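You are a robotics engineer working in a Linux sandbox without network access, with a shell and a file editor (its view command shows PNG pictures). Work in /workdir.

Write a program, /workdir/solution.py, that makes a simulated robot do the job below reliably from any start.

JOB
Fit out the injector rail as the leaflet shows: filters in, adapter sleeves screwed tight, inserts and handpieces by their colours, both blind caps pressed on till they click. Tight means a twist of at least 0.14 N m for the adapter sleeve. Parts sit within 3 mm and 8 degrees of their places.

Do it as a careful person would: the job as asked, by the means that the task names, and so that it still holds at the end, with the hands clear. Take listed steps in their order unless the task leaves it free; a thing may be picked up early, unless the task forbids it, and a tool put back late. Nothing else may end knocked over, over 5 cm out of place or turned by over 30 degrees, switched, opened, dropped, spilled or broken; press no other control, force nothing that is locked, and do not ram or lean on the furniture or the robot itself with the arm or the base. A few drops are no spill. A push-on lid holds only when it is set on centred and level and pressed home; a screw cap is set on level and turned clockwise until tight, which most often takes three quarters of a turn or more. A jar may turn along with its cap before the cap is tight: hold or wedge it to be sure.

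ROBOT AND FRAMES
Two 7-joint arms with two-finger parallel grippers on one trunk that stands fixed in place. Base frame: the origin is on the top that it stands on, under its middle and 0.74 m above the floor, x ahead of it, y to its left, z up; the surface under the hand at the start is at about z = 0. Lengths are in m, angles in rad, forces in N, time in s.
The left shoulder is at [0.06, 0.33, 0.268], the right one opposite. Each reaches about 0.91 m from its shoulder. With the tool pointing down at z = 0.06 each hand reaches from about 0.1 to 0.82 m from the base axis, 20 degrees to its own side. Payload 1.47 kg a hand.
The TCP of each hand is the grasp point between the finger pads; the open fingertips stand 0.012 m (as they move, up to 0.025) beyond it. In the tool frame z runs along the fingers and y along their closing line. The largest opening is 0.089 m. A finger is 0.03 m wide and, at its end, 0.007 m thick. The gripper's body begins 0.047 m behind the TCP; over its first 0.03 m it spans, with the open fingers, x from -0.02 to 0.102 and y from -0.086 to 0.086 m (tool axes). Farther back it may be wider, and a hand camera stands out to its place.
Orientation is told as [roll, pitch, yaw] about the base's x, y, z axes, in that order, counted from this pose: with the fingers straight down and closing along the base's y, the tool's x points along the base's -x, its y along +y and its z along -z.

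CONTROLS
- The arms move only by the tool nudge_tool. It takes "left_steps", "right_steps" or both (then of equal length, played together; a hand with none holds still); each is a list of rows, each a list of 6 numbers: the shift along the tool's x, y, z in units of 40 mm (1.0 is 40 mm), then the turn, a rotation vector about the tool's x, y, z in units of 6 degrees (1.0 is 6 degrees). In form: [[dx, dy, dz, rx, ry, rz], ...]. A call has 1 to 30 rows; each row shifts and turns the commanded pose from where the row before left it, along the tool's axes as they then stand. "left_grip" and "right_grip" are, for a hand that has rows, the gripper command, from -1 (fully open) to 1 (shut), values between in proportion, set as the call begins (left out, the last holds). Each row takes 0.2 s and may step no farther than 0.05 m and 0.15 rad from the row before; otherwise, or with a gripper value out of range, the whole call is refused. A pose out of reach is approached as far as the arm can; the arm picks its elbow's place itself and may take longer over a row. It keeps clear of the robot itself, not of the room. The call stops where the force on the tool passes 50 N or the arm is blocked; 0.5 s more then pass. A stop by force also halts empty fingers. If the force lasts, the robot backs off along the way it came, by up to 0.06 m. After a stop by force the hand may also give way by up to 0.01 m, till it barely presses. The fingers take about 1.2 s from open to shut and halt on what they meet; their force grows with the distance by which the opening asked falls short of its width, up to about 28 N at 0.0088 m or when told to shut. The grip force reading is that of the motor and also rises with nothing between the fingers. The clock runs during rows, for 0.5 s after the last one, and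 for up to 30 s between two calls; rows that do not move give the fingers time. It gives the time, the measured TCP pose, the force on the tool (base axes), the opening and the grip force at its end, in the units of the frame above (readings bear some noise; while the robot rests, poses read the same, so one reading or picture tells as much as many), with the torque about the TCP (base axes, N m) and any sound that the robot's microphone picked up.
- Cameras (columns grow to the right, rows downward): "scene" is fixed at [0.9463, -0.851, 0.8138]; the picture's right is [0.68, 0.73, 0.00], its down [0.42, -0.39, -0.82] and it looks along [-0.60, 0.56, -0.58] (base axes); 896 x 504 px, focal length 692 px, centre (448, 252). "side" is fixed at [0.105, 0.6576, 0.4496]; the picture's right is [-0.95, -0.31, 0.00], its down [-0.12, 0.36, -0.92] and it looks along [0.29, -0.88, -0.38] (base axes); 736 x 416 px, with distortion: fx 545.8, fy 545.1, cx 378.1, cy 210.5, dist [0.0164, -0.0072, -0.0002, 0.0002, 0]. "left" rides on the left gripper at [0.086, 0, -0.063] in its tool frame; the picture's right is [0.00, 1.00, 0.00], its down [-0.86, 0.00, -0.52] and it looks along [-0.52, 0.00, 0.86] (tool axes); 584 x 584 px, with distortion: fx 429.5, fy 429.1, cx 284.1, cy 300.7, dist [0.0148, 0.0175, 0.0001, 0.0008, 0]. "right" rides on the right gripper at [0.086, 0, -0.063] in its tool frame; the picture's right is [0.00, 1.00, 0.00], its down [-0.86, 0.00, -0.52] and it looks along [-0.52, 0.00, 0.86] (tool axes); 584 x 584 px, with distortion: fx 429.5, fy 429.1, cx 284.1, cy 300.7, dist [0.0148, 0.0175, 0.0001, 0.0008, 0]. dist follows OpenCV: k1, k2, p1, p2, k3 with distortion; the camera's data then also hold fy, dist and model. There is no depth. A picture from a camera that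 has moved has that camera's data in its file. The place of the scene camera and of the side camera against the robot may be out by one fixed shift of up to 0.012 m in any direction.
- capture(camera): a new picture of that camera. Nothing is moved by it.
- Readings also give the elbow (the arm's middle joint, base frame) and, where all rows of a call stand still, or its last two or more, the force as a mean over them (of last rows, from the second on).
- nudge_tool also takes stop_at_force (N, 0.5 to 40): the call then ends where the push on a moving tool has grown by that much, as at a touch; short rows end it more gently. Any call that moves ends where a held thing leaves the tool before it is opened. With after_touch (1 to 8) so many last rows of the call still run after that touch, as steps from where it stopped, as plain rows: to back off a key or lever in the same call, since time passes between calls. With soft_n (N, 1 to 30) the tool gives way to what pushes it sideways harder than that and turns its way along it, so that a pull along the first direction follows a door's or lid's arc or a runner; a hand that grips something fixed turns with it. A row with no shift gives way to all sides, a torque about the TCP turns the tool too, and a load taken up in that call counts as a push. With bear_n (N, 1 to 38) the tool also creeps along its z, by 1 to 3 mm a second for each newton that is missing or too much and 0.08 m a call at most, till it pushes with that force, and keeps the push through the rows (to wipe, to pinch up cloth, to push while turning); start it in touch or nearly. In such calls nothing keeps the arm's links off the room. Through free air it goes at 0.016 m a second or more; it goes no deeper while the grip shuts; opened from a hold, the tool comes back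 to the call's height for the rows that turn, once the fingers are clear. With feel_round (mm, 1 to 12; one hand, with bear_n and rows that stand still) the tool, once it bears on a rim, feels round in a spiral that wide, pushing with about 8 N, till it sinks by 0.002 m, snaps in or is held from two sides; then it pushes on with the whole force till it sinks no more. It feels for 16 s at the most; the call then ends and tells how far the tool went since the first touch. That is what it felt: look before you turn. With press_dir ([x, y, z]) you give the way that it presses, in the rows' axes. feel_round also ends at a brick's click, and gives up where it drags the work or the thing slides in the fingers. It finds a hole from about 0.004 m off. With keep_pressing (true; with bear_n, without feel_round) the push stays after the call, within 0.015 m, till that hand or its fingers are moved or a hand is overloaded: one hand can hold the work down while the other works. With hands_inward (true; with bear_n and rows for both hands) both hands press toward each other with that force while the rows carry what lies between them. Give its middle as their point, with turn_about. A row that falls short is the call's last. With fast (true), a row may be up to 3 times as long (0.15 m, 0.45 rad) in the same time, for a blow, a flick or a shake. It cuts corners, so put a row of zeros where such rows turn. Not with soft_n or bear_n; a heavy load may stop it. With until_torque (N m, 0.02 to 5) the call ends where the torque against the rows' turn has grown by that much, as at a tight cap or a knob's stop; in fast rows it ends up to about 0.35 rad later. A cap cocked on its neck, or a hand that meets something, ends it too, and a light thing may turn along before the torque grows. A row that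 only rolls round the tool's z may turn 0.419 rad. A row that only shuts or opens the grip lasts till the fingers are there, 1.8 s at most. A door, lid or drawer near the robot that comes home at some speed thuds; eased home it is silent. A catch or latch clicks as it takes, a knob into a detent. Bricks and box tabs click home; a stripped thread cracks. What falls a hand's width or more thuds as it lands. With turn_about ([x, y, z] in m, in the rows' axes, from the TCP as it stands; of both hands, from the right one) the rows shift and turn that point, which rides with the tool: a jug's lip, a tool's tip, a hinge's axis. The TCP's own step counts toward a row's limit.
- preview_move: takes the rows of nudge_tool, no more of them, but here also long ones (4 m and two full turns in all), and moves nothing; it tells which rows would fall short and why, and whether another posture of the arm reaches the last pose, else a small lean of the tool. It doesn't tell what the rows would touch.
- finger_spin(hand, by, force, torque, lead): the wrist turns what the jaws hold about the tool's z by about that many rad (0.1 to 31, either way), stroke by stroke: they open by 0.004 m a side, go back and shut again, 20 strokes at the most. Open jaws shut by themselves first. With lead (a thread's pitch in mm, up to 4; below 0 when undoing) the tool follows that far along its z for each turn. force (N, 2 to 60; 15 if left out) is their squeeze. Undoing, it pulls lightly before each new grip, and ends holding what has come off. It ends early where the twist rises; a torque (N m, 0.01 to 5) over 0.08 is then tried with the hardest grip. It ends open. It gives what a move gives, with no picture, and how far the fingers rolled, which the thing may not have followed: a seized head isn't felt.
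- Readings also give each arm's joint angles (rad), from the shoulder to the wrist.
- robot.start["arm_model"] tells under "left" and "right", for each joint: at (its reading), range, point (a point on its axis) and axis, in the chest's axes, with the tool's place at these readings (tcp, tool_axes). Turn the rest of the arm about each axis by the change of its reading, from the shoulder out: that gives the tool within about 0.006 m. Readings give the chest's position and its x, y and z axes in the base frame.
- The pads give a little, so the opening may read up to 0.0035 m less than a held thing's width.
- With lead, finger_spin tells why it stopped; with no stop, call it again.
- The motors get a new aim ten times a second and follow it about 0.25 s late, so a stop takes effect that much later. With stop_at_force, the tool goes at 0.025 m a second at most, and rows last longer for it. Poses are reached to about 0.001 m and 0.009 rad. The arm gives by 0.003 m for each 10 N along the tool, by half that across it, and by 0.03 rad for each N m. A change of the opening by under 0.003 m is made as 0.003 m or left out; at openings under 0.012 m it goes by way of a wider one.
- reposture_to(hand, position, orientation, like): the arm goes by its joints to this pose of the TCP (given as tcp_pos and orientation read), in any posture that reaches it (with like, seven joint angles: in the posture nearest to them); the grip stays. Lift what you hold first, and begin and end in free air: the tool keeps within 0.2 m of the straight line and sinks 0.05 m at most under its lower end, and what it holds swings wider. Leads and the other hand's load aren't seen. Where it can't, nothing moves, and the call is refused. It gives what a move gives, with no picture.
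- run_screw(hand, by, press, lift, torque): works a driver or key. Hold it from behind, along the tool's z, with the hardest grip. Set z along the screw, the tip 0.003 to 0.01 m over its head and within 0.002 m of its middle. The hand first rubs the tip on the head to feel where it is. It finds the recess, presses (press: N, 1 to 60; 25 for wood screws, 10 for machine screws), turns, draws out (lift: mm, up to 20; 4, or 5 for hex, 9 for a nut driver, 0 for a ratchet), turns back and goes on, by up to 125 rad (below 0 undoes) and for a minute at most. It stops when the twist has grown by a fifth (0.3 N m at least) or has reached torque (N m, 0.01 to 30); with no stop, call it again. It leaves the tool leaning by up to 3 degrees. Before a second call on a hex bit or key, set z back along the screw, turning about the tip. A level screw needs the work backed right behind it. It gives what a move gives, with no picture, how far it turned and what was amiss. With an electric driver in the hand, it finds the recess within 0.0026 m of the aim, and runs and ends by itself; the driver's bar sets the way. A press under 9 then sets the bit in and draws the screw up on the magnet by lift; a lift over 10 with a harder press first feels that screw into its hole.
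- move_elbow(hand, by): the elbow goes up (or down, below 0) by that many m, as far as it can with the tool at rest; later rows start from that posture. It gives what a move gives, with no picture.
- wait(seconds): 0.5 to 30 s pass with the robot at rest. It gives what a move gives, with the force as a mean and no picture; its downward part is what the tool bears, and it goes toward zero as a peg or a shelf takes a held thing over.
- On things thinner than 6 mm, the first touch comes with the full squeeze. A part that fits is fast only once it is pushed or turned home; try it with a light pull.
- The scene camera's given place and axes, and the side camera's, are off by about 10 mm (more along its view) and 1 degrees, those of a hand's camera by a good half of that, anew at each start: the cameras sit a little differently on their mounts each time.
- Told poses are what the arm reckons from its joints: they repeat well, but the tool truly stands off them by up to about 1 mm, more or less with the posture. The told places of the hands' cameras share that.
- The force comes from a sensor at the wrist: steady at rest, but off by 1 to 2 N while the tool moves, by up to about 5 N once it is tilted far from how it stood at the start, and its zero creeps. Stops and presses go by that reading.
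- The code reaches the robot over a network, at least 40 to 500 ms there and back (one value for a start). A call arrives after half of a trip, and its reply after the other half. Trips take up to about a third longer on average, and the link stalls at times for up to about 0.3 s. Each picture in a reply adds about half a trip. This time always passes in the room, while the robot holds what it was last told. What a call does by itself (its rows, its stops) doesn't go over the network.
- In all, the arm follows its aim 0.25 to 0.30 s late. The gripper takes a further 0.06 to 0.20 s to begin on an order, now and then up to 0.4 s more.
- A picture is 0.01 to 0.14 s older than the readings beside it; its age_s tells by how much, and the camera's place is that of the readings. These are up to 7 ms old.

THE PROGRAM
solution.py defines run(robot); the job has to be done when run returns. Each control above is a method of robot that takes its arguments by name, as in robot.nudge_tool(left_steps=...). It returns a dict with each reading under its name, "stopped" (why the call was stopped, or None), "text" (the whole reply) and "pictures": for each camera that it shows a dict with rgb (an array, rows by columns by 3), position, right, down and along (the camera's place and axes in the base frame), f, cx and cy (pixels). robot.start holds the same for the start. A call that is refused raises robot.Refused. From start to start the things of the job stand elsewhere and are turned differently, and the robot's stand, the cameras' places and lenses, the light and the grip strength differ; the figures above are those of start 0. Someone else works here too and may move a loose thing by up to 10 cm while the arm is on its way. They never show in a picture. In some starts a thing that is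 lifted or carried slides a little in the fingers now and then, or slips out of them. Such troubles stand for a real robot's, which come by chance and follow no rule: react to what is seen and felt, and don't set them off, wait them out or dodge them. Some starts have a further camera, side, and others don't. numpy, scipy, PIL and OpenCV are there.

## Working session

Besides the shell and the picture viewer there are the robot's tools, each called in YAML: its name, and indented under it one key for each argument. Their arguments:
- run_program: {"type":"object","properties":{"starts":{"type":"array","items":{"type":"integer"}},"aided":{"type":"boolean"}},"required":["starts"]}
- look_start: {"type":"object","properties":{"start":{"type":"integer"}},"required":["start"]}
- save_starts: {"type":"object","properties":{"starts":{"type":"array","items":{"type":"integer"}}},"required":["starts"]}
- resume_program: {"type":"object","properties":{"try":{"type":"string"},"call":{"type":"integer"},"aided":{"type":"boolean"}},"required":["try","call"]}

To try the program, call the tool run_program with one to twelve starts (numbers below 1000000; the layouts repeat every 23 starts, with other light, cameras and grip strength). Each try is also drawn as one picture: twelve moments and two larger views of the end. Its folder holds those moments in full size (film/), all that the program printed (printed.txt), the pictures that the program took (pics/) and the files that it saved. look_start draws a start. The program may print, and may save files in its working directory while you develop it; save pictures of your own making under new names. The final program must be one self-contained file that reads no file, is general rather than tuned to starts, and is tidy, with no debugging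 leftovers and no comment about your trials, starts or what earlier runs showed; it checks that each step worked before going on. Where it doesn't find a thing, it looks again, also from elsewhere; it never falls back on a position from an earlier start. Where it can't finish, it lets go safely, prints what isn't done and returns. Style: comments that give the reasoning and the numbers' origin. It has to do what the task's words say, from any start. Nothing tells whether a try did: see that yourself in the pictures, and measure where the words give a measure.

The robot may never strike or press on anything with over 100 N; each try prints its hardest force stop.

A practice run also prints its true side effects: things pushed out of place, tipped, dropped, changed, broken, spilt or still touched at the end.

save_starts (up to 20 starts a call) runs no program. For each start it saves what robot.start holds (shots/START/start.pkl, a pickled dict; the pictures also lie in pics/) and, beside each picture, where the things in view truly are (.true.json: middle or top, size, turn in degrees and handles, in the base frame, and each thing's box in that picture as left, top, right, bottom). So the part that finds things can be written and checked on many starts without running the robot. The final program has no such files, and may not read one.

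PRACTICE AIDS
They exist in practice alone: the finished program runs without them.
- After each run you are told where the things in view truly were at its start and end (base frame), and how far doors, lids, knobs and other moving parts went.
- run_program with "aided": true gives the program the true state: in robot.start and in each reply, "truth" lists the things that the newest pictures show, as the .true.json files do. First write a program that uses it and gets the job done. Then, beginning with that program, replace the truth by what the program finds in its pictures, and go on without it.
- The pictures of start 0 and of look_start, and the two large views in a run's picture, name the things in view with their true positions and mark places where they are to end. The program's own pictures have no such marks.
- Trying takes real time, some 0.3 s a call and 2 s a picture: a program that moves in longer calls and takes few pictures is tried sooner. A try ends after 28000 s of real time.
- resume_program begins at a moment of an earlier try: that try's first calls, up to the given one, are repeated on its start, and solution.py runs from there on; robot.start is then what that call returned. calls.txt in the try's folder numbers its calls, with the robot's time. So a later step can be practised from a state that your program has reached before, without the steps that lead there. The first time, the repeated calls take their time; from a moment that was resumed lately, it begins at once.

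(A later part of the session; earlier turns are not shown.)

```bash
cd /workdir && ls && wc -l src/* && cat build.sh && cat src/i_job.py
```

```text
build.sh
dev
pics
runs
shots
solution.py
src
start0
tmp
tools_mont.py
   104 src/a_head.py
   162 src/b_shapes.py
   160 src/c_view.py
   272 src/d_find.py
   145 src/e_calibrate.py
   234 src/f_arm.py
   140 src/g_bench.py
   263 src/h_plan.py
   448 src/i_job.py
  1928 total
#!/bin/bash
cd /workdir; cat src/[a-y]_*.py > solution.py; [ "$1" = final ] || cat dev/tail.py >> solution.py; python3 -c "import ast;ast.parse(open('solution.py').read())"; wc -l solution.py


# ---------------------------------------------------------------------------------------------
# The job
# ---------------------------------------------------------------------------------------------

class Job:
    def __init__(self, robot):
        self.arms = [Arm(robot, "left"), Arm(robot, "right")]
        self.arm = None         # the arm that is at work; the other one is parked
        self.bench = Bench(self.arms)
        self.planner = None
        self.colours = None     # of the four middle ports
        self.lookouts = []      # the spots over which a search is still to look
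        self.doubted = []       # where a part seemed to be, and could not be seen or taken from close by
        self.steps = []         # (kind, colour, port), in the leaflet's order
        self.done = {}          # for each step that is done, its part

    def bring(self, arm, pose):
        """Takes an empty hand to a pose high above the bench."""
        if self.arm not in (None, arm):
            self.arm.park()
        self.arm = arm
        arm.rise()
        arm.reposture(pose)

    # ---- Looking round ----

    def look_from(self, spot, pitch, yaw=None):
        """A picture from 0.42 above this spot, by the arm and the turn of the wrist that come easiest; or None."""
        options = []
        poses = [tool_pose([*spot[:2], 0.42], turn, pitch) @ frame(-CAMERA[:3, 3]) for turn in YAWS]
        points = np.array([apply(pose, hand_points(WIDEST)) for pose in poses])
        free = clearance(points, self.bench.robot + self.bench.boards) > 0.03
        for arm in self.arms:
            leeway = np.where(free, arm.leeway(poses), -1)
            costs = 0.6 * (arm is not self.arm) + 2 * (apart(spot, arm.base * [1, -1, 1]) < 0.3) - np.minimum(leeway, 0.6)
            costs += 0 if yaw is None else abs((YAWS - yaw + np.pi) % (2 * np.pi) - np.pi)
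            options += [(cost, arm, pose) for cost, pose, left in zip(costs, poses, leeway) if left > 0.1]
        for _, arm, pose in sorted(options, key=lambda option: option[0])[:12:4]:
            try:
                self.bring(arm, pose)
            except Setback:
                continue
            if arm.width < 0.08:
                arm.open_to(WIDEST)
            return arm.look()
        return None

    def calibrate(self, arm, rail):
        """Four pictures from over the rail's middle, each at another opening and a quarter turn on."""
        middle, views = rail[:3, 3], []
        azimuth, _ = arm.bearing(rail)
        self.bring(arm, tool_pose(middle + UP * TRAVEL, azimuth + np.pi / 4))
        for quarter, width in enumerate((WIDEST, 0.065, 0.045, 0.03)):
            arm.open_to(width)
            arm.reposture(tool_pose(middle + UP * 0.19, azimuth + np.pi / 4 + quarter * np.pi / 2))
            views.append(arm.look())
        arm.mount, rail = mount_and_rail(views, mount_from_fingers(views), rail)
        for view in views:
            view.set_mount(arm.mount)
        return rail, views

    def survey_rail(self):
        """Finds the rail, calibrates both cameras over it and reads its labels."""
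        for spot in grid([0.26, 0.4, 0.15], [-0.2, 0.0, -0.1, 0.1, -0.3, 0.25]):
            view = self.look_from(spot, 0.35, np.pi / 2)
            rail = view and find_rail(view)
            if rail is None:
                continue
            try:
                rails, views = {}, []
                for arm in sorted(self.arms, key=lambda arm: arm is not self.arm):
                    rails[arm], seen = self.calibrate(arm, rail)
                    rail, views = rails[arm], views + seen
            except Setback:
                continue
            for side in (np.eye(4), frame(turn=UP * np.pi)):
                self.colours = read_labels(views, rail @ side)
                if self.colours:
                    self.bench.rail = rail @ side
                    self.bench.ports = {arm: apply(rails[arm] @ side, PORTS) for arm in self.arms}
                    return
        raise Setback("the rail with its four coloured labels was not found")

    def survey_parts(self):
        """Slanting pictures along the rail show the parts, the handpieces' bands and the leaflet behind them."""
        bench, rail = self.bench, self.bench.rail
        stations = np.linspace(-0.3, 0.3, 5) * np.sign((rail[:3, 3] - self.arm.base) @ rail[:3, 1])
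        views = [self.look_from(apply(rail, [-0.1, y, 0]), 0.17, yaw_of(rail)) for y in stations]
        views = [view for view in views if view]
        leaflet = find_leaflet(views)
        if leaflet:
            bench.boards.append(block(leaflet[0] @ frame([0.049, 0, 0]), 0.05, leaflet[1], -0.01, 0.31))
        bench.fence_off()
        for view in views:
            bench.note(view)
        bench.add_holders()

    def begin_search(self, near):
        spots = apply(self.bench.rail, grid([-0.3, -0.08, 0.12], [-0.48, -0.26, 0, 0.26, 0.48], [0]))
        self.lookouts = [near] + sorted(spots, key=lambda spot: apart(spot, near))

    def search(self, kind, colour):
        """The waiting parts of this sort. While fewer are known than needed, it looks from more and more places."""
        bench = self.bench
        needed = (sum(step[:2] == (kind, colour) for step in self.steps)
                  - sum((part.kind, part.colour) == (kind, colour) for part in bench.fitted))
        while True:
            parts = bench.waiting(kind, colour)
            sure = [part for part in parts if all(apart(part.mark, place) > 0.015 for place in self.doubted)]
            if len(sure) >= needed or not self.lookouts:
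                return sure or parts
            bench.fallen.add(kind)
            view = self.look_from(self.lookouts.pop(0), 0.4, yaw_of(bench.rail))
            if view:
                bench.note(view, kind, colour)

    def sits(self, kind, colour, port):
        """Whether such a part sits on the port, as seen from where the hand is or else from either side."""
        bench = self.bench
        for y in (None, -0.08, 0.08):
            spot = None if y is None else apply(bench.rail, PORTS[port] + [-0.15, y, 0])
            view = self.arm.look() if y is None else self.look_from(spot, 0.2, yaw_of(bench.rail))
            target = bench.seated(self.arm, kind, colour, port)
            seen = view and locate(bench.screened(view, bench.on_port(port)), target, 0.004)
            # A handpiece leans in the play of its insert, which shifts its band by up to 0.002.
            if seen and apart(seen.pos, target.pos) < 0.0025 + 0.002 * (kind is HANDPIECE):
                return True
        return False

    # ---- Moving one part ----

    def look_closely(self, move):
        """Corrects the move by a close picture of its part."""
        part, bench = move.part, self.bench
        view = bench.screened(move.arm.look(), bench.itself(part))
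        # From afar, a fallen sleeve is known to 0.012 and other parts to 0.005.
        seen = either_way_up(view, part, 0.014) if part.kind in bench.fallen else locate(view, part, 0.008)
        bench.loose.remove(part)
        if seen is None:
            self.begin_search(part.mark)
            self.doubted.append(part.mark)
            raise Setback("it is not where it was")
        move.part = seen
        bench.loose.append(seen)
        if norm(turn_between(part.pose, seen.pose)) > 0.7 or not self.planner.can_take(move):
            raise Upset("it does not lie as it seemed to from afar")

    def take(self, move):
        """Looks at the part from above and from close by, and shuts the fingers on it."""
        arm, kind, bench = move.arm, move.part.kind, self.bench
        out, top = way_out(move.part, move.grip)
        self.bring(arm, top)
        bench.note(arm.look())
        if move.part not in bench.loose or not self.planner.can_take(move):
            raise Upset("things have been moved")
        way = next((way for way in islice(self.planner.routes(move), 6) if arm.can([out, move.grip, *way, move.goal])), None)
        if way is None:
            raise Setback(f"the {arm.side} arm can't reach all of the way")
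        arm.open_to(move.opening)
        before = standoff(move.part, move.grip)
        # What has fallen may lie among things that are not known, so the hand then goes ready for a touch.
        care = {"stop_at_force": 10} if kind in bench.fallen else {}
        arm.go(out, **care)
        try:
            arm.go(before, **care)
            self.look_closely(move)
        except Setback:
            arm.move(out)
            raise
        try:
            if arm.feel(backed(move.grip, 0.02), move.grip) and norm((arm.pose - move.grip)[:3, 3]) > 0.003:
                raise Setback("the fingers met something on the way down")
            move.held = inv(arm.pose) @ move.part.pose
            move.held[1, 3] -= apply(move.held, UP * kind.middle)[1]    # the pads centre it
            arm.open_to(move.hold)
            # The pads give by up to 3.5 mm, the handpieces taper, and rubber gives by more than is asked at times.
            if not (arm.holding and -0.006 - kind.squash < arm.width - move.width < 0.002):
                raise Setback("the fingers did not close on it")
        except Setback:
            arm.open_to(move.opening)
            arm.move(backed(move.grip, 0.02), before, out)
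            raise
        bench.loose.remove(move.part)
        move.way = [lifted(move.part, arm.aim)] + way[1:]

    def line_up(self, move):
        """Measures the part in the fingers, and its port by what lies right under it."""
        arm, bench, port = move.arm, self.bench, move.port
        view = bench.screened(arm.look(), [] if port is None else bench.on_port(port))
        move.held = inv(view.hand) @ see_held(view, move.part.at(view.hand @ move.held)).pose
        if port is None:
            return
        expected, below = bench.ports[arm][port], bench.on_port(port)
        if not below:
            middle = port_near(view, expected, 0.003)
        else:
            # A filter has play in its port and shows its middle poorly.
            top = bench.seated(arm, below[-1].kind, below[-1].colour, port)
            seen = top.kind is not FILTER and locate(view, top, 0.003)
            middle = seen.pos if seen and apart(seen.pos, expected) < 0.003 else None
        if middle is not None:
            bench.ports[arm][port, :2] = move.target.pose[:2, 3] = middle[:2]

    def set_in(self, move):
        """Lowers the held part until it rests in or on its seat; from the second try on it feels round a rim."""
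        arm, kind = move.arm, move.part.kind
        for attempt in range(4):
            self.line_up(move)
            arm.go(raised(move.goal, move.hover), step=0.015)
            arm.feel(raised(move.goal, -0.004))
            if not arm.holding:
                break
            if attempt > 0 and arm.pose[2, 3] - move.goal[2, 3] > kind.slack:
                arm.press(8, feel_round=4)
            if arm.pose[2, 3] - move.goal[2, 3] < kind.slack:
                return
            arm.go(raised(move.goal, move.hover), step=0.015)
        raise Setback("it does not go in")

    def set_down(self, move):
        """Lowers the held part until it touches the bench."""
        if move.target.stance == UPRIGHT:
            self.line_up(move)
        move.arm.go(raised(move.goal, move.hover), step=0.015)
        move.arm.feel(raised(move.goal, -0.015))

    def let_go(self, move, part):
        """Opens the hand and draws it back from the part, which is left as given."""
        arm = move.arm
        # A slim part that stands free topples at a touch, so the fingers leave it more air.
        arm.open_to(max(move.opening, 0.05 * (part.stance == UPRIGHT and part.pos[2] < 0.002 and bool(part.kind.sunk))))
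        arm.move(standoff(part, arm.aim), step=0.02)
        arm.aim = arm.pose

    def put_back(self, move):
        """Back the way it came and down by touch, since it may hang lower than it did."""
        arm, way = move.arm, move.way
        reached = int(np.argmin([norm((pose - arm.pose)[:3, 3]) for pose in way]))
        if reached > 0:
            arm.move(*way[reached:0:-1])
        arm.feel(way[0], move.grip)
        self.let_go(move, move.part)
        arm.move(way_out(move.part, arm.aim)[0])
        self.bench.loose.append(move.part)

    def transfer(self, move):
        """Takes the part and brings it to rest at its target, still held."""
        self.take(move)
        arm, way, width = move.arm, move.way, move.arm.width
        try:
            if not move.hover:
                arm.feel(move.goal, force=10)
                return
            arm.go(way[0], step=0.015)
            if arm.width < width - 0.001:
                raise Upset("it slid in the fingers")
            arm.go(*way[1:])
            if not arm.holding:     # the robot notices only when what leaves the fingers was held firmly
                raise Loss()
            if move.port is None:
                self.set_down(move)
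            else:
                self.set_in(move)
        except Setback:
            arm.open_to(move.hold)    # fingers that are following a sliding part get there first
            if arm.holding:
                self.put_back(move)
                raise
            self.begin_search(arm.pose[:3, 3])
            arm.open_to(move.opening)
            raise Loss("it slipped out of the fingers") from None

    # ---- Making it fast ----

    def screw(self, move, afresh):
        """Takes the sleeve again, centred on its port, and turns it tight. Its thread takes three turns of 1.5 mm."""
        arm = move.arm
        arm.open_to(move.opening)
        arm.go(grip_pose(SLEEVE, move.target.pos + UP * 0.004, yaw_of(arm.aim)), stop_at_force=6)
        arm.open_to(0)
        if afresh:
            arm.spin(-13.0, -1.5)
            arm.open_to(0)
        arm.press(6)
        tight = any(arm.spin(13.0, 1.5) for _ in range(3))
        self.let_go(move, move.target)
        return tight

    def press_on(self, move, force):
        """Presses on the part's top with the shut fingertips; gives how far that then stands above its place."""
        arm = move.arm
        pose = backed(tool_pose(move.target.pos + UP * move.part.kind.height, yaw_of(arm.aim)), tip_depth(0))
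        arm.open_to(0)
        arm.go(raised(pose, 0.03), step=0.015)
        arm.feel(raised(pose, -0.004))
        if force:
            arm.press(force)
            arm.move(raised(pose, 0.015), step=0.015)
            arm.feel(raised(pose, -0.004))
        gap = arm.pose[2, 3] - pose[2, 3]
        arm.move(raised(pose, 0.05))
        arm.open_to(move.opening)
        return gap

    def fasten(self, move):
        """Makes the part fast and lets go of it; whether it went home."""
        kind = move.part.kind
        if kind in (FILTER, HANDPIECE):
            move.arm.press(5 if kind is FILTER else 12)
            self.let_go(move, move.target)
            return True
        if kind is not SLEEVE and move.arm.holding:
            self.let_go(move, move.target)
        for attempt in range(3):
            try:
                tight = kind is not SLEEVE or self.screw(move, afresh=attempt > 0)
                # A cap snaps on under 35 N at the most. One that has not stands over 4 mm high, as does a cocked sleeve.
                if self.press_on(move, {SLEEVE: 0, CAP: 38, INSERT: 15}[kind]) < 0.003 and tight:
                    return True
            except Setback as setback:
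                print(f"{move.part}: {setback}")
                self.let_go(move, move.target)
        return False

    # ---- The steps ----

    def see_heading(self, part):
        """Finds which way a handpiece faces that has been stood on the bench, from straight above."""
        if self.look_from(part.pos, 0.4):
            low = raised(self.arm.aim, -0.13)
            if np.isfinite(self.planner.costs(self.arm, [[self.arm.aim, low]], WIDEST, [])[0]):
                self.arm.move(low)
            part.pose = seen_from_above(self.arm.look(), part)

    def see_to_port(self, move):
        """A part that has left the fingers may have come down on its port. Gives what attempt gives."""
        arm, kind = move.arm, move.part.kind
        if kind is HANDPIECE:   # it either stands in its insert, which the look that follows tells, or has toppled off
            return True
        out, top = way_out(move.target, move.goal)
        self.bring(arm, top)
        arm.go(out, standoff(move.target, move.goal))
        for _ in range(3):
            gap = self.press_on(move, 0)
            if gap < -0.003:    # the fingertips met nothing
                return None
            if gap < 0.003 if kind is FILTER else self.fasten(move):
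                return True
            # It is crooked or upside down, so it goes back to the bench as it is. That way round it may be narrower.
            arm.open_to(move.opening + 0.008)
            arm.go(standoff(move.target, move.goal))
            arm.feel(move.goal)
            arm.open_to(max(move.hold - 0.007, 0))
            if not arm.feel(raised(arm.aim, move.hover), force=10) and arm.holding:
                self.put_back(move)
                return None
            self.let_go(move, move.target)
        return False

    def attempt(self, move):
        """Carries out the move. Gives whether its part went home, or None if it has not come onto the port."""
        try:
            self.transfer(move)
        except Loss as loss:
            print(f"{move.part}: {loss}")
            self.bench.fallen.add(move.part.kind)
            return None if move.port is None else self.see_to_port(move)
        if move.port is not None:
            return self.fasten(move)
        self.let_go(move, move.target)
        self.bench.loose.append(move.target)
        self.planner.detours += move.target.stance == move.part.stance
        return None

    def fit(self, kind, colour, port):
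        """Brings a part to the port and makes it fast, with as many moves and new tries as that takes."""
        bench, move = self.bench, None
        self.planner, self.doubted = Planner(self.arms, bench, port), []
        self.begin_search(bench.rail[:3, 3])
        bench.wanted = {step[0] for step in self.steps if step not in self.done}
        bench.loose = [part for part in bench.loose if part.kind in bench.wanted]   # the rest are stale entries
        for _ in range(20):
            parts = self.search(kind, colour)
            for part in parts:
                shifted = move and part is move.target and move.part.stance == UPRIGHT
                if kind is HANDPIECE and part.stance == UPRIGHT and part.pos[2] < 0.002 and not shifted:
                    self.see_heading(part)
            move = self.planner.next_move(parts, self.arm)
            if move is None:
                if not self.lookouts:
                    return
                self.doubted += [part.mark for part in parts]    # what can't be taken may be a look-alike
                continue
            try:
                home = self.attempt(move)
            except Setback as setback:
                print(f"{move.part}: {setback}")
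                if not isinstance(setback, Upset):
                    self.planner.failed.append(move)
                    if sum(failed.part.overlaps(move.part) for failed in self.planner.failed) > 2:
                        self.doubted.append(move.part.mark)
                continue
            if home is not None and self.sits(kind, colour, port):
                bench.fitted.append(bench.seated(self.arm, kind, colour, port))
                if home:
                    self.done[kind, colour, port] = bench.fitted[-1]
                return

    def fit_all(self, kind):
        """All steps with this kind of part, and once more those that failed. Nothing goes on top of a failed step."""
        for step in 2 * [step for step in self.steps if step[0] is kind]:
            below = [other for other in self.steps[:self.steps.index(step)] if other[2] == step[2]]
            if all(other in self.done for other in below) and len(self.bench.on_port(step[2])) == len(below):
                self.fit(*step)

    def work(self):
        for arm in self.arms[::-1]:
            arm.move(raised(arm.aim, max(0.0, 0.36 - arm.aim[2, 3])))
            arm.park()
        self.survey_rail()
        self.survey_parts()
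        middle = list(enumerate(self.colours, start=1))
        self.steps = [(kind, "", port) for kind in (FILTER, SLEEVE) for port, _ in middle] + [(CAP, "", 0), (CAP, "", 5)]
        self.steps += [(kind, colour, port) for kind in (INSERT, HANDPIECE) for port, colour in middle]
        for kind in (FILTER, SLEEVE, CAP, INSERT, HANDPIECE):
            self.fit_all(kind)
        self.finish()

    def finish(self):
        """The handpieces only stand in their inserts, so all of them get a last look from the front."""
        self.look_from(apply(self.bench.rail, [-0.15, 0, 0]), 0.2, yaw_of(self.bench.rail))
        for step in [step for step in self.done if step[0] is HANDPIECE]:
            if not self.sits(*step):
                self.bench.fitted.remove(self.done.pop(step))
                self.fit(*step)
        for kind, colour, port in self.steps:
            if (kind, colour, port) not in self.done:
                print(f"Not done: the {colour} {kind.name} on port {port + 1}".replace("  ", " "))
        self.arm.park()


def run(robot):
    try:
        Job(robot).work()
    except Setback as setback:
        print(f"Stopped, with empty hands: {setback}")
```

```bash
cd /workdir && ls runs 2>/dev/null | tail -40; ls -d */ ; cat dev/tail.py; cat dev/cut.sh dev/brief.sh
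```

```text
011_start0
011_start5
012_start101
012_start102
012_start103
012_start104
012_start105
012_start106
012_start107
012_start114
013_start103
014_start103
015_start103
016_start102
016_start114
017_start101
017_start105
017_start107
018_start102
018_start114
019_start101
019_start103
019_start104
020_start102
021_start102
022_start108
022_start109
022_start110
022_start137
023_start108
023_start109
023_start137
024_start111
024_start112
024_start113
024_start115
024_start116
024_start117
025_start113
025_start115
dev/
pics/
runs/
shots/
src/
start0/
tmp/


# ================= development logging (not part of the final program) =================
import sys as _sys, pickle as _pickle, time as _time, traceback as _tb
np.set_printoptions(precision=4, suppress=True, linewidth=200)
_run, _LOG = run, []
_out = None
def log(*a): print(*a, file=_out, flush=True)
class _Proxy:
    def __init__(s, r): s._r = r; s.n = 0; s.start = r.start; s.Refused = r.Refused; s.clock = 0
    def __getattr__(s, name):
        f = getattr(s._r, name)
        def call(**k):
            s.n += 1
            who = '/'.join(x.name for x in _tb.extract_stack()[-6:-1] if x.name not in ('nudge', 'move', 'wrapped', 'run', '<module>'))
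            try: d = f(**k)
            except s.Refused as e:
                log(s.n, name, who, 'REFUSED', e); raise
            if name == 'capture': s.truth = d.get('truth')
            if name == 'preview_move' and 'fall short' in d['text']: log(s.n, 'preview', d['text'][:400].replace('\n', ' | '))
            if name in ('capture', 'preview_move'): return d
            side = k.get('hand') or ('left' if 'left_steps' in k else 'right')
            opts = {a: (round(b, 2) if isinstance(b, float) else b) for a, b in k.items() if a not in ('hand', 'position', 'orientation', 'like', 'press_dir') and not a.endswith('steps')}
            s.clock = d['clock']
            log(s.n, f"{d['clock']:.0f}s", side[0], who[-40:], opts or '', np.array(d[side + '_tcp_pos']), 'w', d[side + '_width'], d[side + '_grip_force'], 'F', np.array(d[side + '_contact_force']),
                'q7', round(d[side + '_joint angles'][6], 1), (d.get('stopped') or '')[:150], d.get('heard') or '', *[f'{x}={d[x]}' for x in ('fingers rolled', 'strokes') if x in d])
            return d
        return call
_look = Arm.look
def _look2(self):
    v = _look(self); v.n = self.robot.n
    _LOG.append(dict(n=v.n, truth=self.robot.truth, side=self.side, hand=v.hand, w=v.width, mount=self.mount, aim=self.aim, who=[x.name for x in _tb.extract_stack()[-4:-1]]))
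    log(v.n, '  look', self.side[0], 'pose-aim', np.round((self.pose - self.aim)[:3, 3] * 1e3, 1), np.round(turn_between(self.aim, self.pose) * 1e3, 0))
    return v
Arm.look = _look2
def _ypr(p): return f'y{np.degrees(yaw_of(p)):.0f}p{np.degrees(np.arcsin(p[2, 0])):.0f}r{np.degrees(np.arcsin(p[2, 1])):.0f}'
def _fmt(x):
    if isinstance(x, Part): return f'<{x} {x.pos if x.stance == 1 else x.mark} {x.score:.2f}' + (f' {" ~^"[1 - x.stance]}h{np.degrees(x.heading):.0f} t{np.degrees(np.arcsin(np.clip(x.pose[2, 2], -1, 1))):.0f}' if x.kind is HANDPIECE or x.stance != 1 else '') + '>'
    if isinstance(x, Move): return f'Move({x.arm.side} {_fmt(x.part)} {_ypr(x.grip)} -> {_fmt(x.target)} {_ypr(x.goal)} w {x.width:.3f} hover {x.hover:.3f})'
    if isinstance(x, list) and len(x) > 10 and isinstance(x[0], np.ndarray): return f'way(z {x[3][2, 3]:.3f} mid {x[len(x) // 2][:2, 3]})'
    if isinstance(x, np.ndarray) and x.shape == (4, 4): return f'{x[:3, 3]}r{np.round(cv2.Rodrigues(x[:3, :3].copy())[0].ravel(), 3)}'
    if isinstance(x, (list, tuple)): return '(' + ' '.join(map(_fmt, x)) + ')'
    if isinstance(x, View): return 'view'
    if isinstance(x, Kind): return x.name
    if isinstance(x, Arm): return x.side
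    if isinstance(x, float): return f'{x:.4f}'
    return '' if isinstance(x, (Job, Bench, Planner)) else str(x)
def _wrap(owner, name, args=True):
    f = getattr(owner, name, None) if owner else globals().get(name)
    if f is None: return
    def wrapped(*a, **k):
        inner = any(x.name in ('find_parts', 'find_fallen') for x in _tb.extract_stack()[-10:])
        t = _time.process_time()
        try: r = f(*a, **k)
        except Setback as e:
            log('    ', name, 'SETBACK', e); raise
        if not inner: log('    ', name, _fmt(a) if args else '', '->', _fmt(r), f'{_time.process_time() - t:.1f}s')
        return r
    if owner: setattr(owner, name, wrapped)
    else: globals()[name] = wrapped
for _n in ('find_rail', 'mount_and_rail', 'read_labels', 'find_leaflet'): _wrap(None, _n, False)
for _n in ('locate', 'see_held'): _wrap(None, _n)
for _n in ('fit', 'take', 'set_in', 'screw', 'press_on', 'sits', 'put_back', 'transfer', 'see_heading', 'search', 'see_to_port'): _wrap(Job, _n, _n in ('fit', 'sits', 'see_heading'))
_wrap(Planner, 'next_move')
_SNAPS = {}
def _snap(J):
    B = J.bench; P = lambda ps: [(p.kind.name, p.colour, p.pose.copy(), p.score) for p in ps]
    return dict(loose=P(B.loose), fitted=P(B.fitted), holders=B.holders, boards=B.boards, clearings=set(B.clearings), ports={a.side: p.copy() for a, p in B.ports.items()})
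def _restore(J, S):
    B = J.bench; K = {k.name: k for k in (FILTER, SLEEVE, CAP, INSERT, HANDPIECE)}; P = lambda ps: [Part(K[k], c, p, s) for k, c, p, s in ps]
    B.loose, B.fitted, B.holders, B.boards, B.clearings = P(S['loose']), P(S['fitted']), S['holders'], S['boards'], (S['clearings'] if isinstance(S['clearings'],set) else set())
    B.ports = {a: S['ports'][a.side] for a in J.arms}
_fit = Job.fit
def _fit2(self, *a):
    _SNAPS.setdefault(len(self.bench.fitted), dict(_snap(self), call=self.arms[0].robot.n)); _fit(self, *a)
Job.fit = _fit2
_note = Bench.note
def _note2(self, view, *sort):
    old = list(self.loose); t = _time.process_time(); _note(self, view, *sort)
    log('     note +', _fmt([p for p in self.loose if p not in old]), '-', _fmt([p for p in old if p not in self.loose]), f'{_time.process_time() - t:.1f}s')
Bench.note = _note2
_init = Job.__init__
def _init2(self, robot):
    global _job
    _init(self, robot); _job = self
Job.__init__ = _init2
def run(robot):
    global _out
    _out = open('out.txt', 'w')
    try: _run(_Proxy(robot))
    except Exception: log(_tb.format_exc()); print(_tb.format_exc()[-600:])
    log('loose', _fmt(_job.bench.loose))
    _pickle.dump(dict(views=_LOG, snaps=_SNAPS, rail=_job.bench.rail, mounts={a.side: a.mount for a in _job.arms}), open('log.pkl', 'wb'))
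#!/bin/bash
# cut.sh run from to : compact view of the log between two call numbers
awk -v a=$2 -v b=$3 '$1 ~ /^[0-9]+$/ {n=$1} n>=a && n<=b' /workdir/runs/$1/out.txt | sed -E 's/ +/ /g; s/\[ /[/g; s/ \]/]/g; s/r\[[^]]*\]//g; s/(fit|work)\///g; s/stop_at_force/saf/' | cut -c1-${4:-230}
#!/bin/bash
# brief.sh run from to [width]: planning-level lines only
awk -v a=$2 -v b=$3 '$1 ~ /^[0-9]+$/ {n=$1} n>=a && n<=b && !(/preview/ && last~/preview/) && (last=$0) && /next_move|SETBACK|DROP|see_heading \(|preview|REFUSED|Traceback|note \+ \(</ {print n, $0}' /workdir/runs/$1/out.txt | grep -v "transfer SETBACK.*\(not where\|does not lie\|can't\)" | sed -E 's/ +/ /g; s/\[ /[/g; s/ \]/]/g; s/next_move.*-> Move/Move/; s/ 0\.00//g; s/([0-9]\.[0-9]{3})[0-9]/\1/g; s/ hover [0-9.]+//' | cut -c1-${4:-200}
```

```bash
cd /workdir && cat src/a_head.py src/f_arm.py
```

```text
"""Fits out the injector rail as its leaflet shows.

Everything is found with the two hand cameras. Each camera is first calibrated against its own
fingers, then the bench is surveyed from above, and the parts go on in the leaflet's order: filters,
sleeves, blind caps, inserts, handpieces. Each part is looked at again just before it is taken,
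measured in the fingers, lowered by touch, and checked afterwards.

Lengths are in m, angles in rad, forces in N. A pose is a 4 x 4 matrix. A part's own frame has its
origin in the middle of its underside and z up along its axis.
"""
from dataclasses import dataclass
from functools import lru_cache
from itertools import combinations, islice, product

import cv2
import numpy as np
from numpy.linalg import inv, norm
from scipy import ndimage
from scipy.optimize import least_squares
from scipy.spatial import ConvexHull
from scipy.spatial.transform import Rotation

UP = np.array([0.0, 0.0, 1.0])


def frame(shift=(0, 0, 0), turn=(0, 0, 0)):
    """The pose with this origin and this rotation vector."""
    pose = np.eye(4)
    pose[:3, :3] = cv2.Rodrigues(np.array(turn, float))[0]
    pose[:3, 3] = shift
    return pose


def apply(pose, points):
    return np.asarray(points) @ pose[:3, :3].T + pose[:3, 3]


def circle(radius, z=0.0, count=40):
    angle = np.arange(count) * 2 * np.pi / count
    return np.c_[radius * np.cos(angle), radius * np.sin(angle), np.full(count, z)]


def grid(*axes):
    return np.stack(np.meshgrid(*axes, indexing="ij"), -1).reshape(-1, len(axes))


def raised(pose, height):
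    return frame([0, 0, height]) @ pose


def apart(a, b):
    """The distance between two points as seen from above."""
    return norm(a[:2] - b[:2])


def yaw_of(pose):
    return np.arctan2(-pose[0, 1], pose[1, 1])


def turn_between(a, b):
    return Rotation.from_matrix(a[:3, :3].T @ b[:3, :3]).as_rotvec()


def block(pose, half_x, half_y, low, high, rounding=0.0):
    """A box about the pose's z axis, grown sideways by rounding (a cylinder if it is only that)."""
    return inv(pose @ frame([0, 0, (low + high) / 2])), np.array([half_x, half_y, (high - low) / 2]), rounding


def clearance(points, blocks, enough=0.06):
    """For each set of points (the last axis but one), its least distance from the blocks; 0 or less inside.

    Heights are known better than places, so a gap above a block counts double.
    """
    least, flat = np.full(points.shape[:-2], enough), points.reshape(-1, 3)
    corners = grid(*np.c_[flat.min(0), flat.max(0)])
    for into, half, rounding in blocks:
        bounds = apply(into, corners)
        if (np.maximum(bounds.min(0), -bounds.max(0)) < half + rounding + enough).all():
            out = np.maximum(abs(apply(into, points)) - half, 0)
            side = np.hypot(out[..., 0], out[..., 1]) - rounding
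            distance = np.where(out[..., 2] > 0, np.hypot(np.maximum(side, 0), 2 * out[..., 2]), side)
            least = np.minimum(least, distance.min(-1))
    return least


class Setback(Exception):
    """A step did not go as planned; the part is tried again from a fresh look, and in another way."""


class Upset(Setback):
    """Something has moved or slipped; the way it was tried was not to blame."""


class Loss(Upset):
    """The part has left the fingers."""


# The hand camera in the tool frame, as the robot's description gives it (tilted by 31.16 degrees).
CAMERA = frame([0.086, 0, -0.063], [0, -np.radians(31.16), 0]) @ frame(turn=[0, 0, np.pi / 2])


def tip_depth(width):
    """How far the fingertips stand beyond the TCP: 0.012 when open, on links 0.055 long."""
    return np.sqrt(0.055 ** 2 - (width / 2 - 0.009) ** 2) - 0.030


# ---------------------------------------------------------------------------------------------
# The arms
# ---------------------------------------------------------------------------------------------

DOWN = np.diag([-1.0, 1.0, -1.0, 1.0])   # the tool's pose at orientation [0, 0, 0]
TRAVEL = 0.33       # reposture_to may sink by 0.05: from here the fingertips still clear all that stands on the bench
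WIDEST = 0.0889


def tool_pose(point, yaw, pitch=0.0):
    """The tool pointing down; it looks towards yaw, and a pitch below 0 leans it towards its camera."""
    return frame(point, UP * yaw) @ frame(turn=[0, pitch, 0]) @ DOWN


def backed(pose, distance):
    return pose @ frame([0, 0, -distance])


def way_up(pose, z, back):
    """Two poses that lead up to that height: drawn back along the fingers by at most so much, then straight up."""
    out = backed(pose, np.clip((z - pose[2, 3]) / -pose[2, 2], 0, back))
    return [out, raised(out, max(0.0, z - out[2, 3]))]


def grip_pose(kind, point, yaw, pitch=0.0):
    """The tool's pose with the part that stands on this point between its fingertips."""
    # A leaning finger dips a corner, so it takes the short parts a little higher.
    tips = point + UP * (kind.reach + 0.008 * abs(np.tan(pitch)) * (kind.height < 0.03))
    return backed(tool_pose(tips, yaw, pitch), tip_depth(2 * kind.radius))


def foothold(size):
    """How far the fingertips stay off the bench when they hold a fallen part that is this high."""
    return max(0.0015, 0.35 * size - 0.006)


def fingertips(width, opening):
    return grid([-0.016, 0.016], np.array([-1, 1]) * (opening / 2 + 0.007), [tip_depth(width)])


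def lying_grip(part, turn, aside, pitch, roll, width, opening):
    """The tool's pose astride a lying part: turned against its axis, and set aside along the pads."""
    pose = frame(part.mark, part.pose[:3, 2] * roll) @ tool_pose(np.zeros(3), part.heading + turn, pitch)
    pose = frame(aside * np.cross(pose[:3, 1], UP)) @ pose
    lowest = part.mark[2] - part.kind.radius + foothold(2 * part.kind.radius)
    return backed(pose, (lowest - apply(pose, fingertips(width, opening))[:, 2].min()) / -pose[2, 2])


def corner_grip(part, pitch):
    """A leaning grip whose fingertips clear the bench both now and after the quarter turn to the next stance."""
    kind, width = part.kind, 2 * part.kind.radius
    pose, ups, lacking = tool_pose(part.mark, part.heading + np.pi * (pitch < 0), pitch), [], []
    for state in (part, part.on_bench(part.mark, part.heading, part.stance + 1)):
        into = state.pose @ inv(part.pose)
        ups.append(into[2, :3])
        lacking.append(foothold(width if state.stance == LYING else kind.height)
                       - apply(into @ pose, fingertips(width, width))[:, 2].min())
    return frame(np.linalg.solve([*ups, pose[:3, 1]], [*lacking, 0])) @ pose


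class Arm:
    """One arm with its hand and camera. aim is the commanded pose, from which nudge_tool counts its rows."""

    def __init__(self, robot, side):
        self.robot, self.side = robot, side
        model, chest = robot.start["arm_model"][side], np.array(robot.start["chest position"])
        self.zero, self.limits = np.array(model["at"]), np.array(model["range"])
        # Rows stop turning the wrist at about 2.65 rad, and a straighter elbow than 0.8 rad moves poorly.
        self.limits[6], self.limits[3, 0] = (-2.65, 2.65), 0.8
        self.pivots = np.array(model["point"]) + chest
        self.axes = np.array(model["axis"]) / norm(model["axis"], axis=1, keepdims=True)
        self.tcp, self.tool = np.array(model["tcp"]) + chest, Rotation.from_matrix(np.transpose(model["tool_axes"]))
        self.base = self.pivots[0] * [1, 1, 0]
        self.sign = np.sign(self.base[1])
        self.mount, self.offsets = CAMERA, []
        self.read(robot.start)
        self.aim = self.pose

    def read(self, reply):
        self.pose = frame(reply[self.side + "_tcp_pos"],
                          Rotation.from_euler("xyz", reply[self.side + "_orientation"]).as_rotvec()) @ DOWN
        self.width, self.squeeze = reply[self.side + "_width"], reply[self.side + "_grip_force"]
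        self.stopped = reply.get("stopped") or ""

    @property
    def holding(self):
        """Empty fingers either press on nothing or are shut. Rubber pushes back with 1 N or more."""
        return self.squeeze > 0.5 and self.width > 0.005

    def look(self):
        """A picture. The hand's pose is taken from the picture's own data, as the arm may have settled since."""
        picture = self.robot.capture(camera=self.side)["pictures"][self.side]
        turn = Rotation.from_matrix(np.c_[picture["right"], picture["down"], picture["along"]] @ CAMERA[:3, :3].T)
        self.offsets.append(turn.inv().apply(picture["position"] - self.pose[:3, 3]))
        self.pose = frame(picture["position"] - turn.apply(np.median(self.offsets, axis=0)), turn.as_rotvec())
        return View(picture, self.pose, self.width, self.mount)

    def bearing(self, pose):
        """Where the tool is round the arm's column, and how the wrist is turned against that (0 to 2 pi)."""
        azimuth = np.arctan2(*(pose[:3, 3] - self.base)[1::-1])
        return azimuth, (yaw_of(pose) - azimuth) % (2 * np.pi)

    def posture(self, pose):
        """Rough joint angles for this pose, with the elbow up and the wrist away from its stops."""
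        azimuth, wrist = self.bearing(pose)
        return [-self.sign * azimuth, -0.2, 0.0, 2.4, 0.0, 0.9, self.sign * (wrist - np.pi)]

    def leeway(self, poses, blocks=()):
        """For each pose, the least angle that a joint has left to its stops.

        It is -1 where the pose is out of reach, or where the forearm would come too near one of the blocks.
        """
        poses = np.array(poses)
        wanted, q = Rotation.from_matrix(poses[:, :3, :3]), np.array([self.posture(pose) for pose in poses])
        for _ in range(20):
            turn, shift, pivots, axes = Rotation.identity(len(q)), 0, [], []
            for pivot, axis, angle in zip(self.pivots, self.axes, (q - self.zero).T):
                pivots.append(turn.apply(pivot) + shift)
                axes.append(turn.apply(axis))
                turn = turn * Rotation.from_rotvec(np.outer(angle, axis))
                shift = pivots[-1] - turn.apply(pivot)
            tcp = turn.apply(self.tcp) + shift
            # The seventh equation keeps the elbow in the upright plane; 0.3 m weighs a turn against a shift.
            error = np.c_[poses[:, :3, 3] - tcp, 0.3 * (wanted * (turn * self.tool).inv()).as_rotvec(), -0.1 * q[:, 2]]
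            rates = np.stack([np.c_[np.cross(axis, tcp - pivot), 0.3 * axis, np.full(len(q), 0.1 * (k == 2))]
                              for k, (pivot, axis) in enumerate(zip(pivots, axes))], axis=1)
            step = np.linalg.solve(rates @ rates.transpose(0, 2, 1) + 1e-4 * np.eye(7), rates @ error[..., None])[..., 0]
            q = np.clip(q + step / np.maximum(1, abs(step).max(1, keepdims=True) / 0.5), *self.limits.T)
        left = np.minimum(q - self.limits[:, 0], self.limits[:, 1] - q)
        # The forearm runs from over the column to the wrist, 0.3 behind the TCP, and has to pass the mast at the origin.
        mast = norm(np.linspace(self.base, poses[:, :3, 3] - 0.3 * poses[:, :3, 2], 30)[..., :2], axis=2).min(0)
        # It is 0.1 thick, and cranked sideways by 0.06. These points lie just inside its lower face.
        forearm = np.stack([pivots[4] + self.sign * back * axes[4] + aside * axes[5] - 0.035 * UP
                            for back, aside in grid(np.linspace(0, 0.3, 6), [-0.06, 0, 0.06])], axis=1)
        able = (abs(error).max(1) < 0.001) & (mast > 0.075) & (clearance(forearm, blocks) > 0.05)
        return np.where(able, left.min(1), -1.0)

    def nudge(self, rows, **options):
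        self.read(self.robot.nudge_tool(**{self.side + "_steps": rows}, **options))

    def rows(self, poses, step, turn_step=0.14):
        rows, last = [], self.aim
        for pose in poses:
            shift, turn = apply(inv(last), pose[:3, 3]), turn_between(last, pose)
            count = max(1, int(np.ceil(max(norm(shift) / step, norm(turn) / turn_step))))
            rows += [np.r_[shift @ frame(turn=turn * k / count)[:3, :3] / 0.04, turn / np.radians(6)] / count
                     for k in range(count)]
            last = pose
        return np.array(rows).tolist()

    def can(self, poses):
        """Whether the robot itself finds all of this way within reach."""
        preview = self.robot.preview_move(**{self.side + "_steps": self.rows(poses, np.inf, np.inf)})
        return "fall short" not in preview["text"]

    def move(self, *poses, step=0.04, **options):
        """Goes straight from pose to pose; False if it was stopped on the way."""
        rows = self.rows(poses, step)
        for first in range(0, len(rows), 30):
            self.nudge(rows[first:first + 30], **options)
            if self.stopped:
                self.aim = self.pose
                return False
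        self.aim = poses[-1]
        return True

    def go(self, *poses, **options):
        """A move through free air, which has to arrive."""
        if not self.move(*poses, **options) or norm((self.pose - self.aim)[:3, 3]) > 0.006:
            self.aim = self.pose
            raise Setback(f"the {self.side} arm did not get through: {self.stopped or 'it fell short'}")

    def feel(self, *poses, force=4.0):
        """A slow move that ends at the first touch; True if there was one."""
        return not self.move(*poses, step=0.004, stop_at_force=force)

    def press(self, force, **options):
        """Pushes straight down with that force, which leaves the aim 0.4 mm too deep for each newton."""
        self.nudge([[0.0] * 6] * 6, bear_n=force, press_dir=(-self.aim[2, :3]).tolist(), **options)
        self.aim = raised(self.pose, -0.0004 * force)

    def open_to(self, width):
        self.nudge([[0.0] * 6], **{self.side + "_grip": float(np.clip(1 - 2 * width / WIDEST, -1, 1))})

    def reposture(self, pose):
        try:
            self.read(self.robot.reposture_to(
                hand=self.side, position=pose[:3, 3].tolist(), like=np.array(self.posture(pose)).tolist(),
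                orientation=Rotation.from_matrix((pose @ DOWN)[:3, :3]).as_euler("xyz").tolist()))
        except self.robot.Refused as refusal:
            if abs(self.bearing(pose)[0] - self.bearing(self.pose)[0]) < 1:
                raise Setback(f"the {self.side} arm can't get there: {refusal}") from refusal
            # A wide swing bulges by more than the 0.2 that reposture_to allows, so it is made in two halves.
            self.reposture(self.arc(self.pose, pose, 0, 1)[9])
            self.reposture(pose)
        self.aim = pose
        if self.stopped or norm((self.pose - pose)[:3, 3]) > 0.006:
            self.aim = self.pose
            raise Setback(f"the {self.side} arm did not get there: {self.stopped}")

    def spin(self, by, lead):
        """Turns a sleeve on its thread; whether it came up against the torque, which is 1.5 times that asked for."""
        self.read(self.robot.finger_spin(hand=self.side, by=by, lead=lead, force=15, torque=0.22))
        self.aim = self.pose
        return "torque" in self.stopped

    def rise(self):
        if self.pose[2, 3] < TRAVEL - 0.01:
            self.move(raised(self.aim, TRAVEL - self.aim[2, 3]))

    def park(self):
        """Out of the other arm's way, high above its own end of the bench."""
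        self.rise()
        self.reposture(tool_pose(self.base + [0.24, self.sign * 0.17, 0.36], np.pi))

    def arc(self, start, end, bulge, righting):
        """Level poses from one to the other round the column, with the wrist turning the way that is open.

        Half way, the curve swerves to its left by bulge, and the hand has lost that share of its lean.
        """
        (azimuth, wrist), (to_azimuth, to_wrist) = self.bearing(start), self.bearing(end)
        radius, to_radius = apart(start[:3, 3], self.base), apart(end[:3, 3], self.base)
        swing, spin = to_azimuth - azimuth, to_azimuth + to_wrist - azimuth - wrist
        lean = turn_between(start, frame(turn=-UP * spin) @ end)
        aside, poses = np.cross(UP, (end - start)[:3, 3]) / (apart(start[:3, 3], end[:3, 3]) + 1e-6), []
        for share in np.linspace(0, 1, 21)[1:]:
            angle, out, swell = azimuth + share * swing, radius + share * (to_radius - radius), np.sin(np.pi * share)
            pose = frame(turn=UP * share * spin) @ start @ frame(turn=share * lean)
            pose = frame(turn=np.cross(UP, pose[:3, 2]) * righting * swell) @ pose
            pose[:3, 3] = self.base + [out * np.cos(angle), out * np.sin(angle), start[2, 3]] + aside * bulge * swell
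            poses.append(pose)
        return poses
```

```bash
cd /workdir && for r in runs/02[2-5]*; do echo "== $r"; grep -a "'bear_n': 38" $r/out.txt | sed -E 's/ +/ /g' | cut -c1-220; grep -a -i "snap\|click\|crack" $r/out.txt | grep -av "'bear_n': 38" | sed -E 's/ +/ /g' | cut -c1-200; done
```

```text
== runs/022_start108
258 790s l fasten/press_on/press {'bear_n': 38} [0.2662 0.0096 0.0784] w 0.0 21.5 F [-10.4 13.2 38.3] q7 -1.4 snap
330 1002s l fasten/press_on/press {'bear_n': 38} [ 0.2658 -0.2922 0.0785] w 0.0 22.3 F [-7.5 22.8 39.6] q7 2.1 snap
== runs/022_start109
283 852s r fasten/press_on/press {'bear_n': 38} [0.2662 0.0101 0.0787] w 0.0 22.7 F [ -8. -15.2 37.2] q7 1.8 snap
353 1072s l fasten/press_on/press {'bear_n': 38} [ 0.265 -0.2913 0.0781] w 0.0 21.9 F [-7.6 21.9 38.6] q7 2.0 snap
== runs/022_start110
267 796s l fasten/press_on/press {'bear_n': 38} [0.2639 0.0103 0.0783] w 0.0 21.7 F [-9.1 15.7 37.5] q7 -1.0 snap
335 994s l fasten/press_on/press {'bear_n': 38} [ 0.2642 -0.2899 0.0783] w 0.0 22.1 F [-7.6 24. 38.7] q7 2.0 snap
== runs/022_start137
267 849s l fasten/press_on/press {'bear_n': 38} [0.3361 0.244 0.0781] w 0.0 21.8 F [-15.4 3.3 37.1] q7 -2.3 snap
297 912s l fasten/press_on/press {'bear_n': 38} [0.1239 0.0308 0.0782] w 0.0 21.8 F [-3.8 14.9 37. ] q7 1.1 snap
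== runs/023_start108
356 982s l fasten/press_on/press {'bear_n': 38} [0.2657 0.0099 0.0785] w 0.0 22.0 F [-10.1 14.8 38.8] q7 -1.3 snap
607 1710s r fasten/press_on/press {'bear_n': 38} [ 0.2657 -0.2902 0.0783] w 0.0 22.1 F [-19.4 -1.4 39.9] q7 1.2 snap
== runs/023_start109
468 1262s l fasten/press_on/press {'bear_n': 38} [0.2648 0.0095 0.0782] w 0.0 22.1 F [-10. 16.9 39.1] q7 -1.4 snap
525 1372s r fasten/press_on/press {'bear_n': 38} [ 0.2658 -0.29 0.0784] w 0.0 21.2 F [-18.1 1.3 37.3] q7 1.2 snap
== runs/023_start137
1166 3140s l fasten/press_on/press {'bear_n': 38} [0.3368 0.2433 0.078 ] w 0.0 22.4 F [-18.1 4.8 37.5] q7 0.3 snap
1477 3885s l fasten/press_on/press {'bear_n': 38} [0.1233 0.0322 0.0782] w 0.0 22.1 F [-6.7 17.6 38. ] q7 0.7 snap
== runs/024_start111
310 939s l fasten/press_on/press {'bear_n': 38} [0.265 0.0099 0.0784] w 0.0 21.9 F [-8.7 15.8 39. ] q7 -1.4 snap
341 992s r fasten/press_on/press {'bear_n': 38} [ 0.2656 -0.2895 0.0798] w 0.0 22.2 F [-19.4 -2.9 36.3] q7 -0.5 
340 990s r press_on/feel {'stop_at_force': 4.0} [ 0.2653 -0.2895 0.0799] w 0.0 19.2 F [-1.5 0.2 1.5] q7 -0.5 stopped in row 7 (right hand): the force on the tool changed by as much as was asked; the c
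== runs/024_start112
263 841s r fasten/press_on/press {'bear_n': 38} [0.2652 0.0104 0.0786] w 0.0 22.3 F [ -8.9 -15.2 37.1] q7 0.3 snap
324 958s r fasten/press_on/press {'bear_n': 38} [ 0.2658 -0.2899 0.0784] w 0.0 21.8 F [-17.5 -1.8 37.4] q7 -2.1 snap
== runs/024_start113
274 883s r fasten/press_on/press {'bear_n': 38} [0.2654 0.01 0.078 ] w 0.0 22.0 F [-10.2 -15.1 39.7] q7 1.9 snap
301 937s l fasten/press_on/press {'bear_n': 38} [ 0.2661 -0.2916 0.0784] w 0.0 22.0 F [-7.1 22.2 39.5] q7 -1.0 snap
== runs/024_start115
287 794s r fasten/press_on/press {'bear_n': 38} [0.2658 0.0122 0.0784] w 0.0 21.5 F [-10.2 -15.8 38.8] q7 1.9 snap
313 832s r fasten/press_on/press {'bear_n': 38} [ 0.2659 -0.2889 0.0785] w 0.0 22.4 F [-18.8 -3.7 35.9] q7 0.9 snap
== runs/024_start116
291 894s r fasten/press_on/press {'bear_n': 38} [0.2651 0.0108 0.0783] w 0.0 21.5 F [ -8.8 -14.7 36.2] q7 1.7 snap
318 950s l fasten/press_on/press {'bear_n': 38} [ 0.2655 -0.2907 0.0783] w 0.0 21.7 F [-7.7 22.8 38.5] q7 -1.2 snap
== runs/024_start117
271 860s r fasten/press_on/press {'bear_n': 38} [0.2656 0.01 0.0784] w 0.0 22.4 F [-10.8 -16.6 38.2] q7 2.3 snap
301 914s r fasten/press_on/press {'bear_n': 38} [ 0.2653 -0.2897 0.0784] w 0.0 21.6 F [-17.4 -6.1 36.8] q7 1.2 snap
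== runs/025_start113
546 1451s l fasten/press_on/press {'bear_n': 38} [0.2654 0.0095 0.0785] w 0.0 21.1 F [-8.2 15.8 39.1] q7 -1.3 snap
582 1526s r fasten/press_on/press {'bear_n': 38} [ 0.2656 -0.2899 0.078 ] w 0.0 22.4 F [-17.8 2.4 35. ] q7 1.3 snap
== runs/025_start115
423 1178s r fasten/press_on/press {'bear_n': 38} [0.2656 0.0114 0.0786] w 0.0 22.3 F [-10.2 -16.4 38.8] q7 1.7 snap
```

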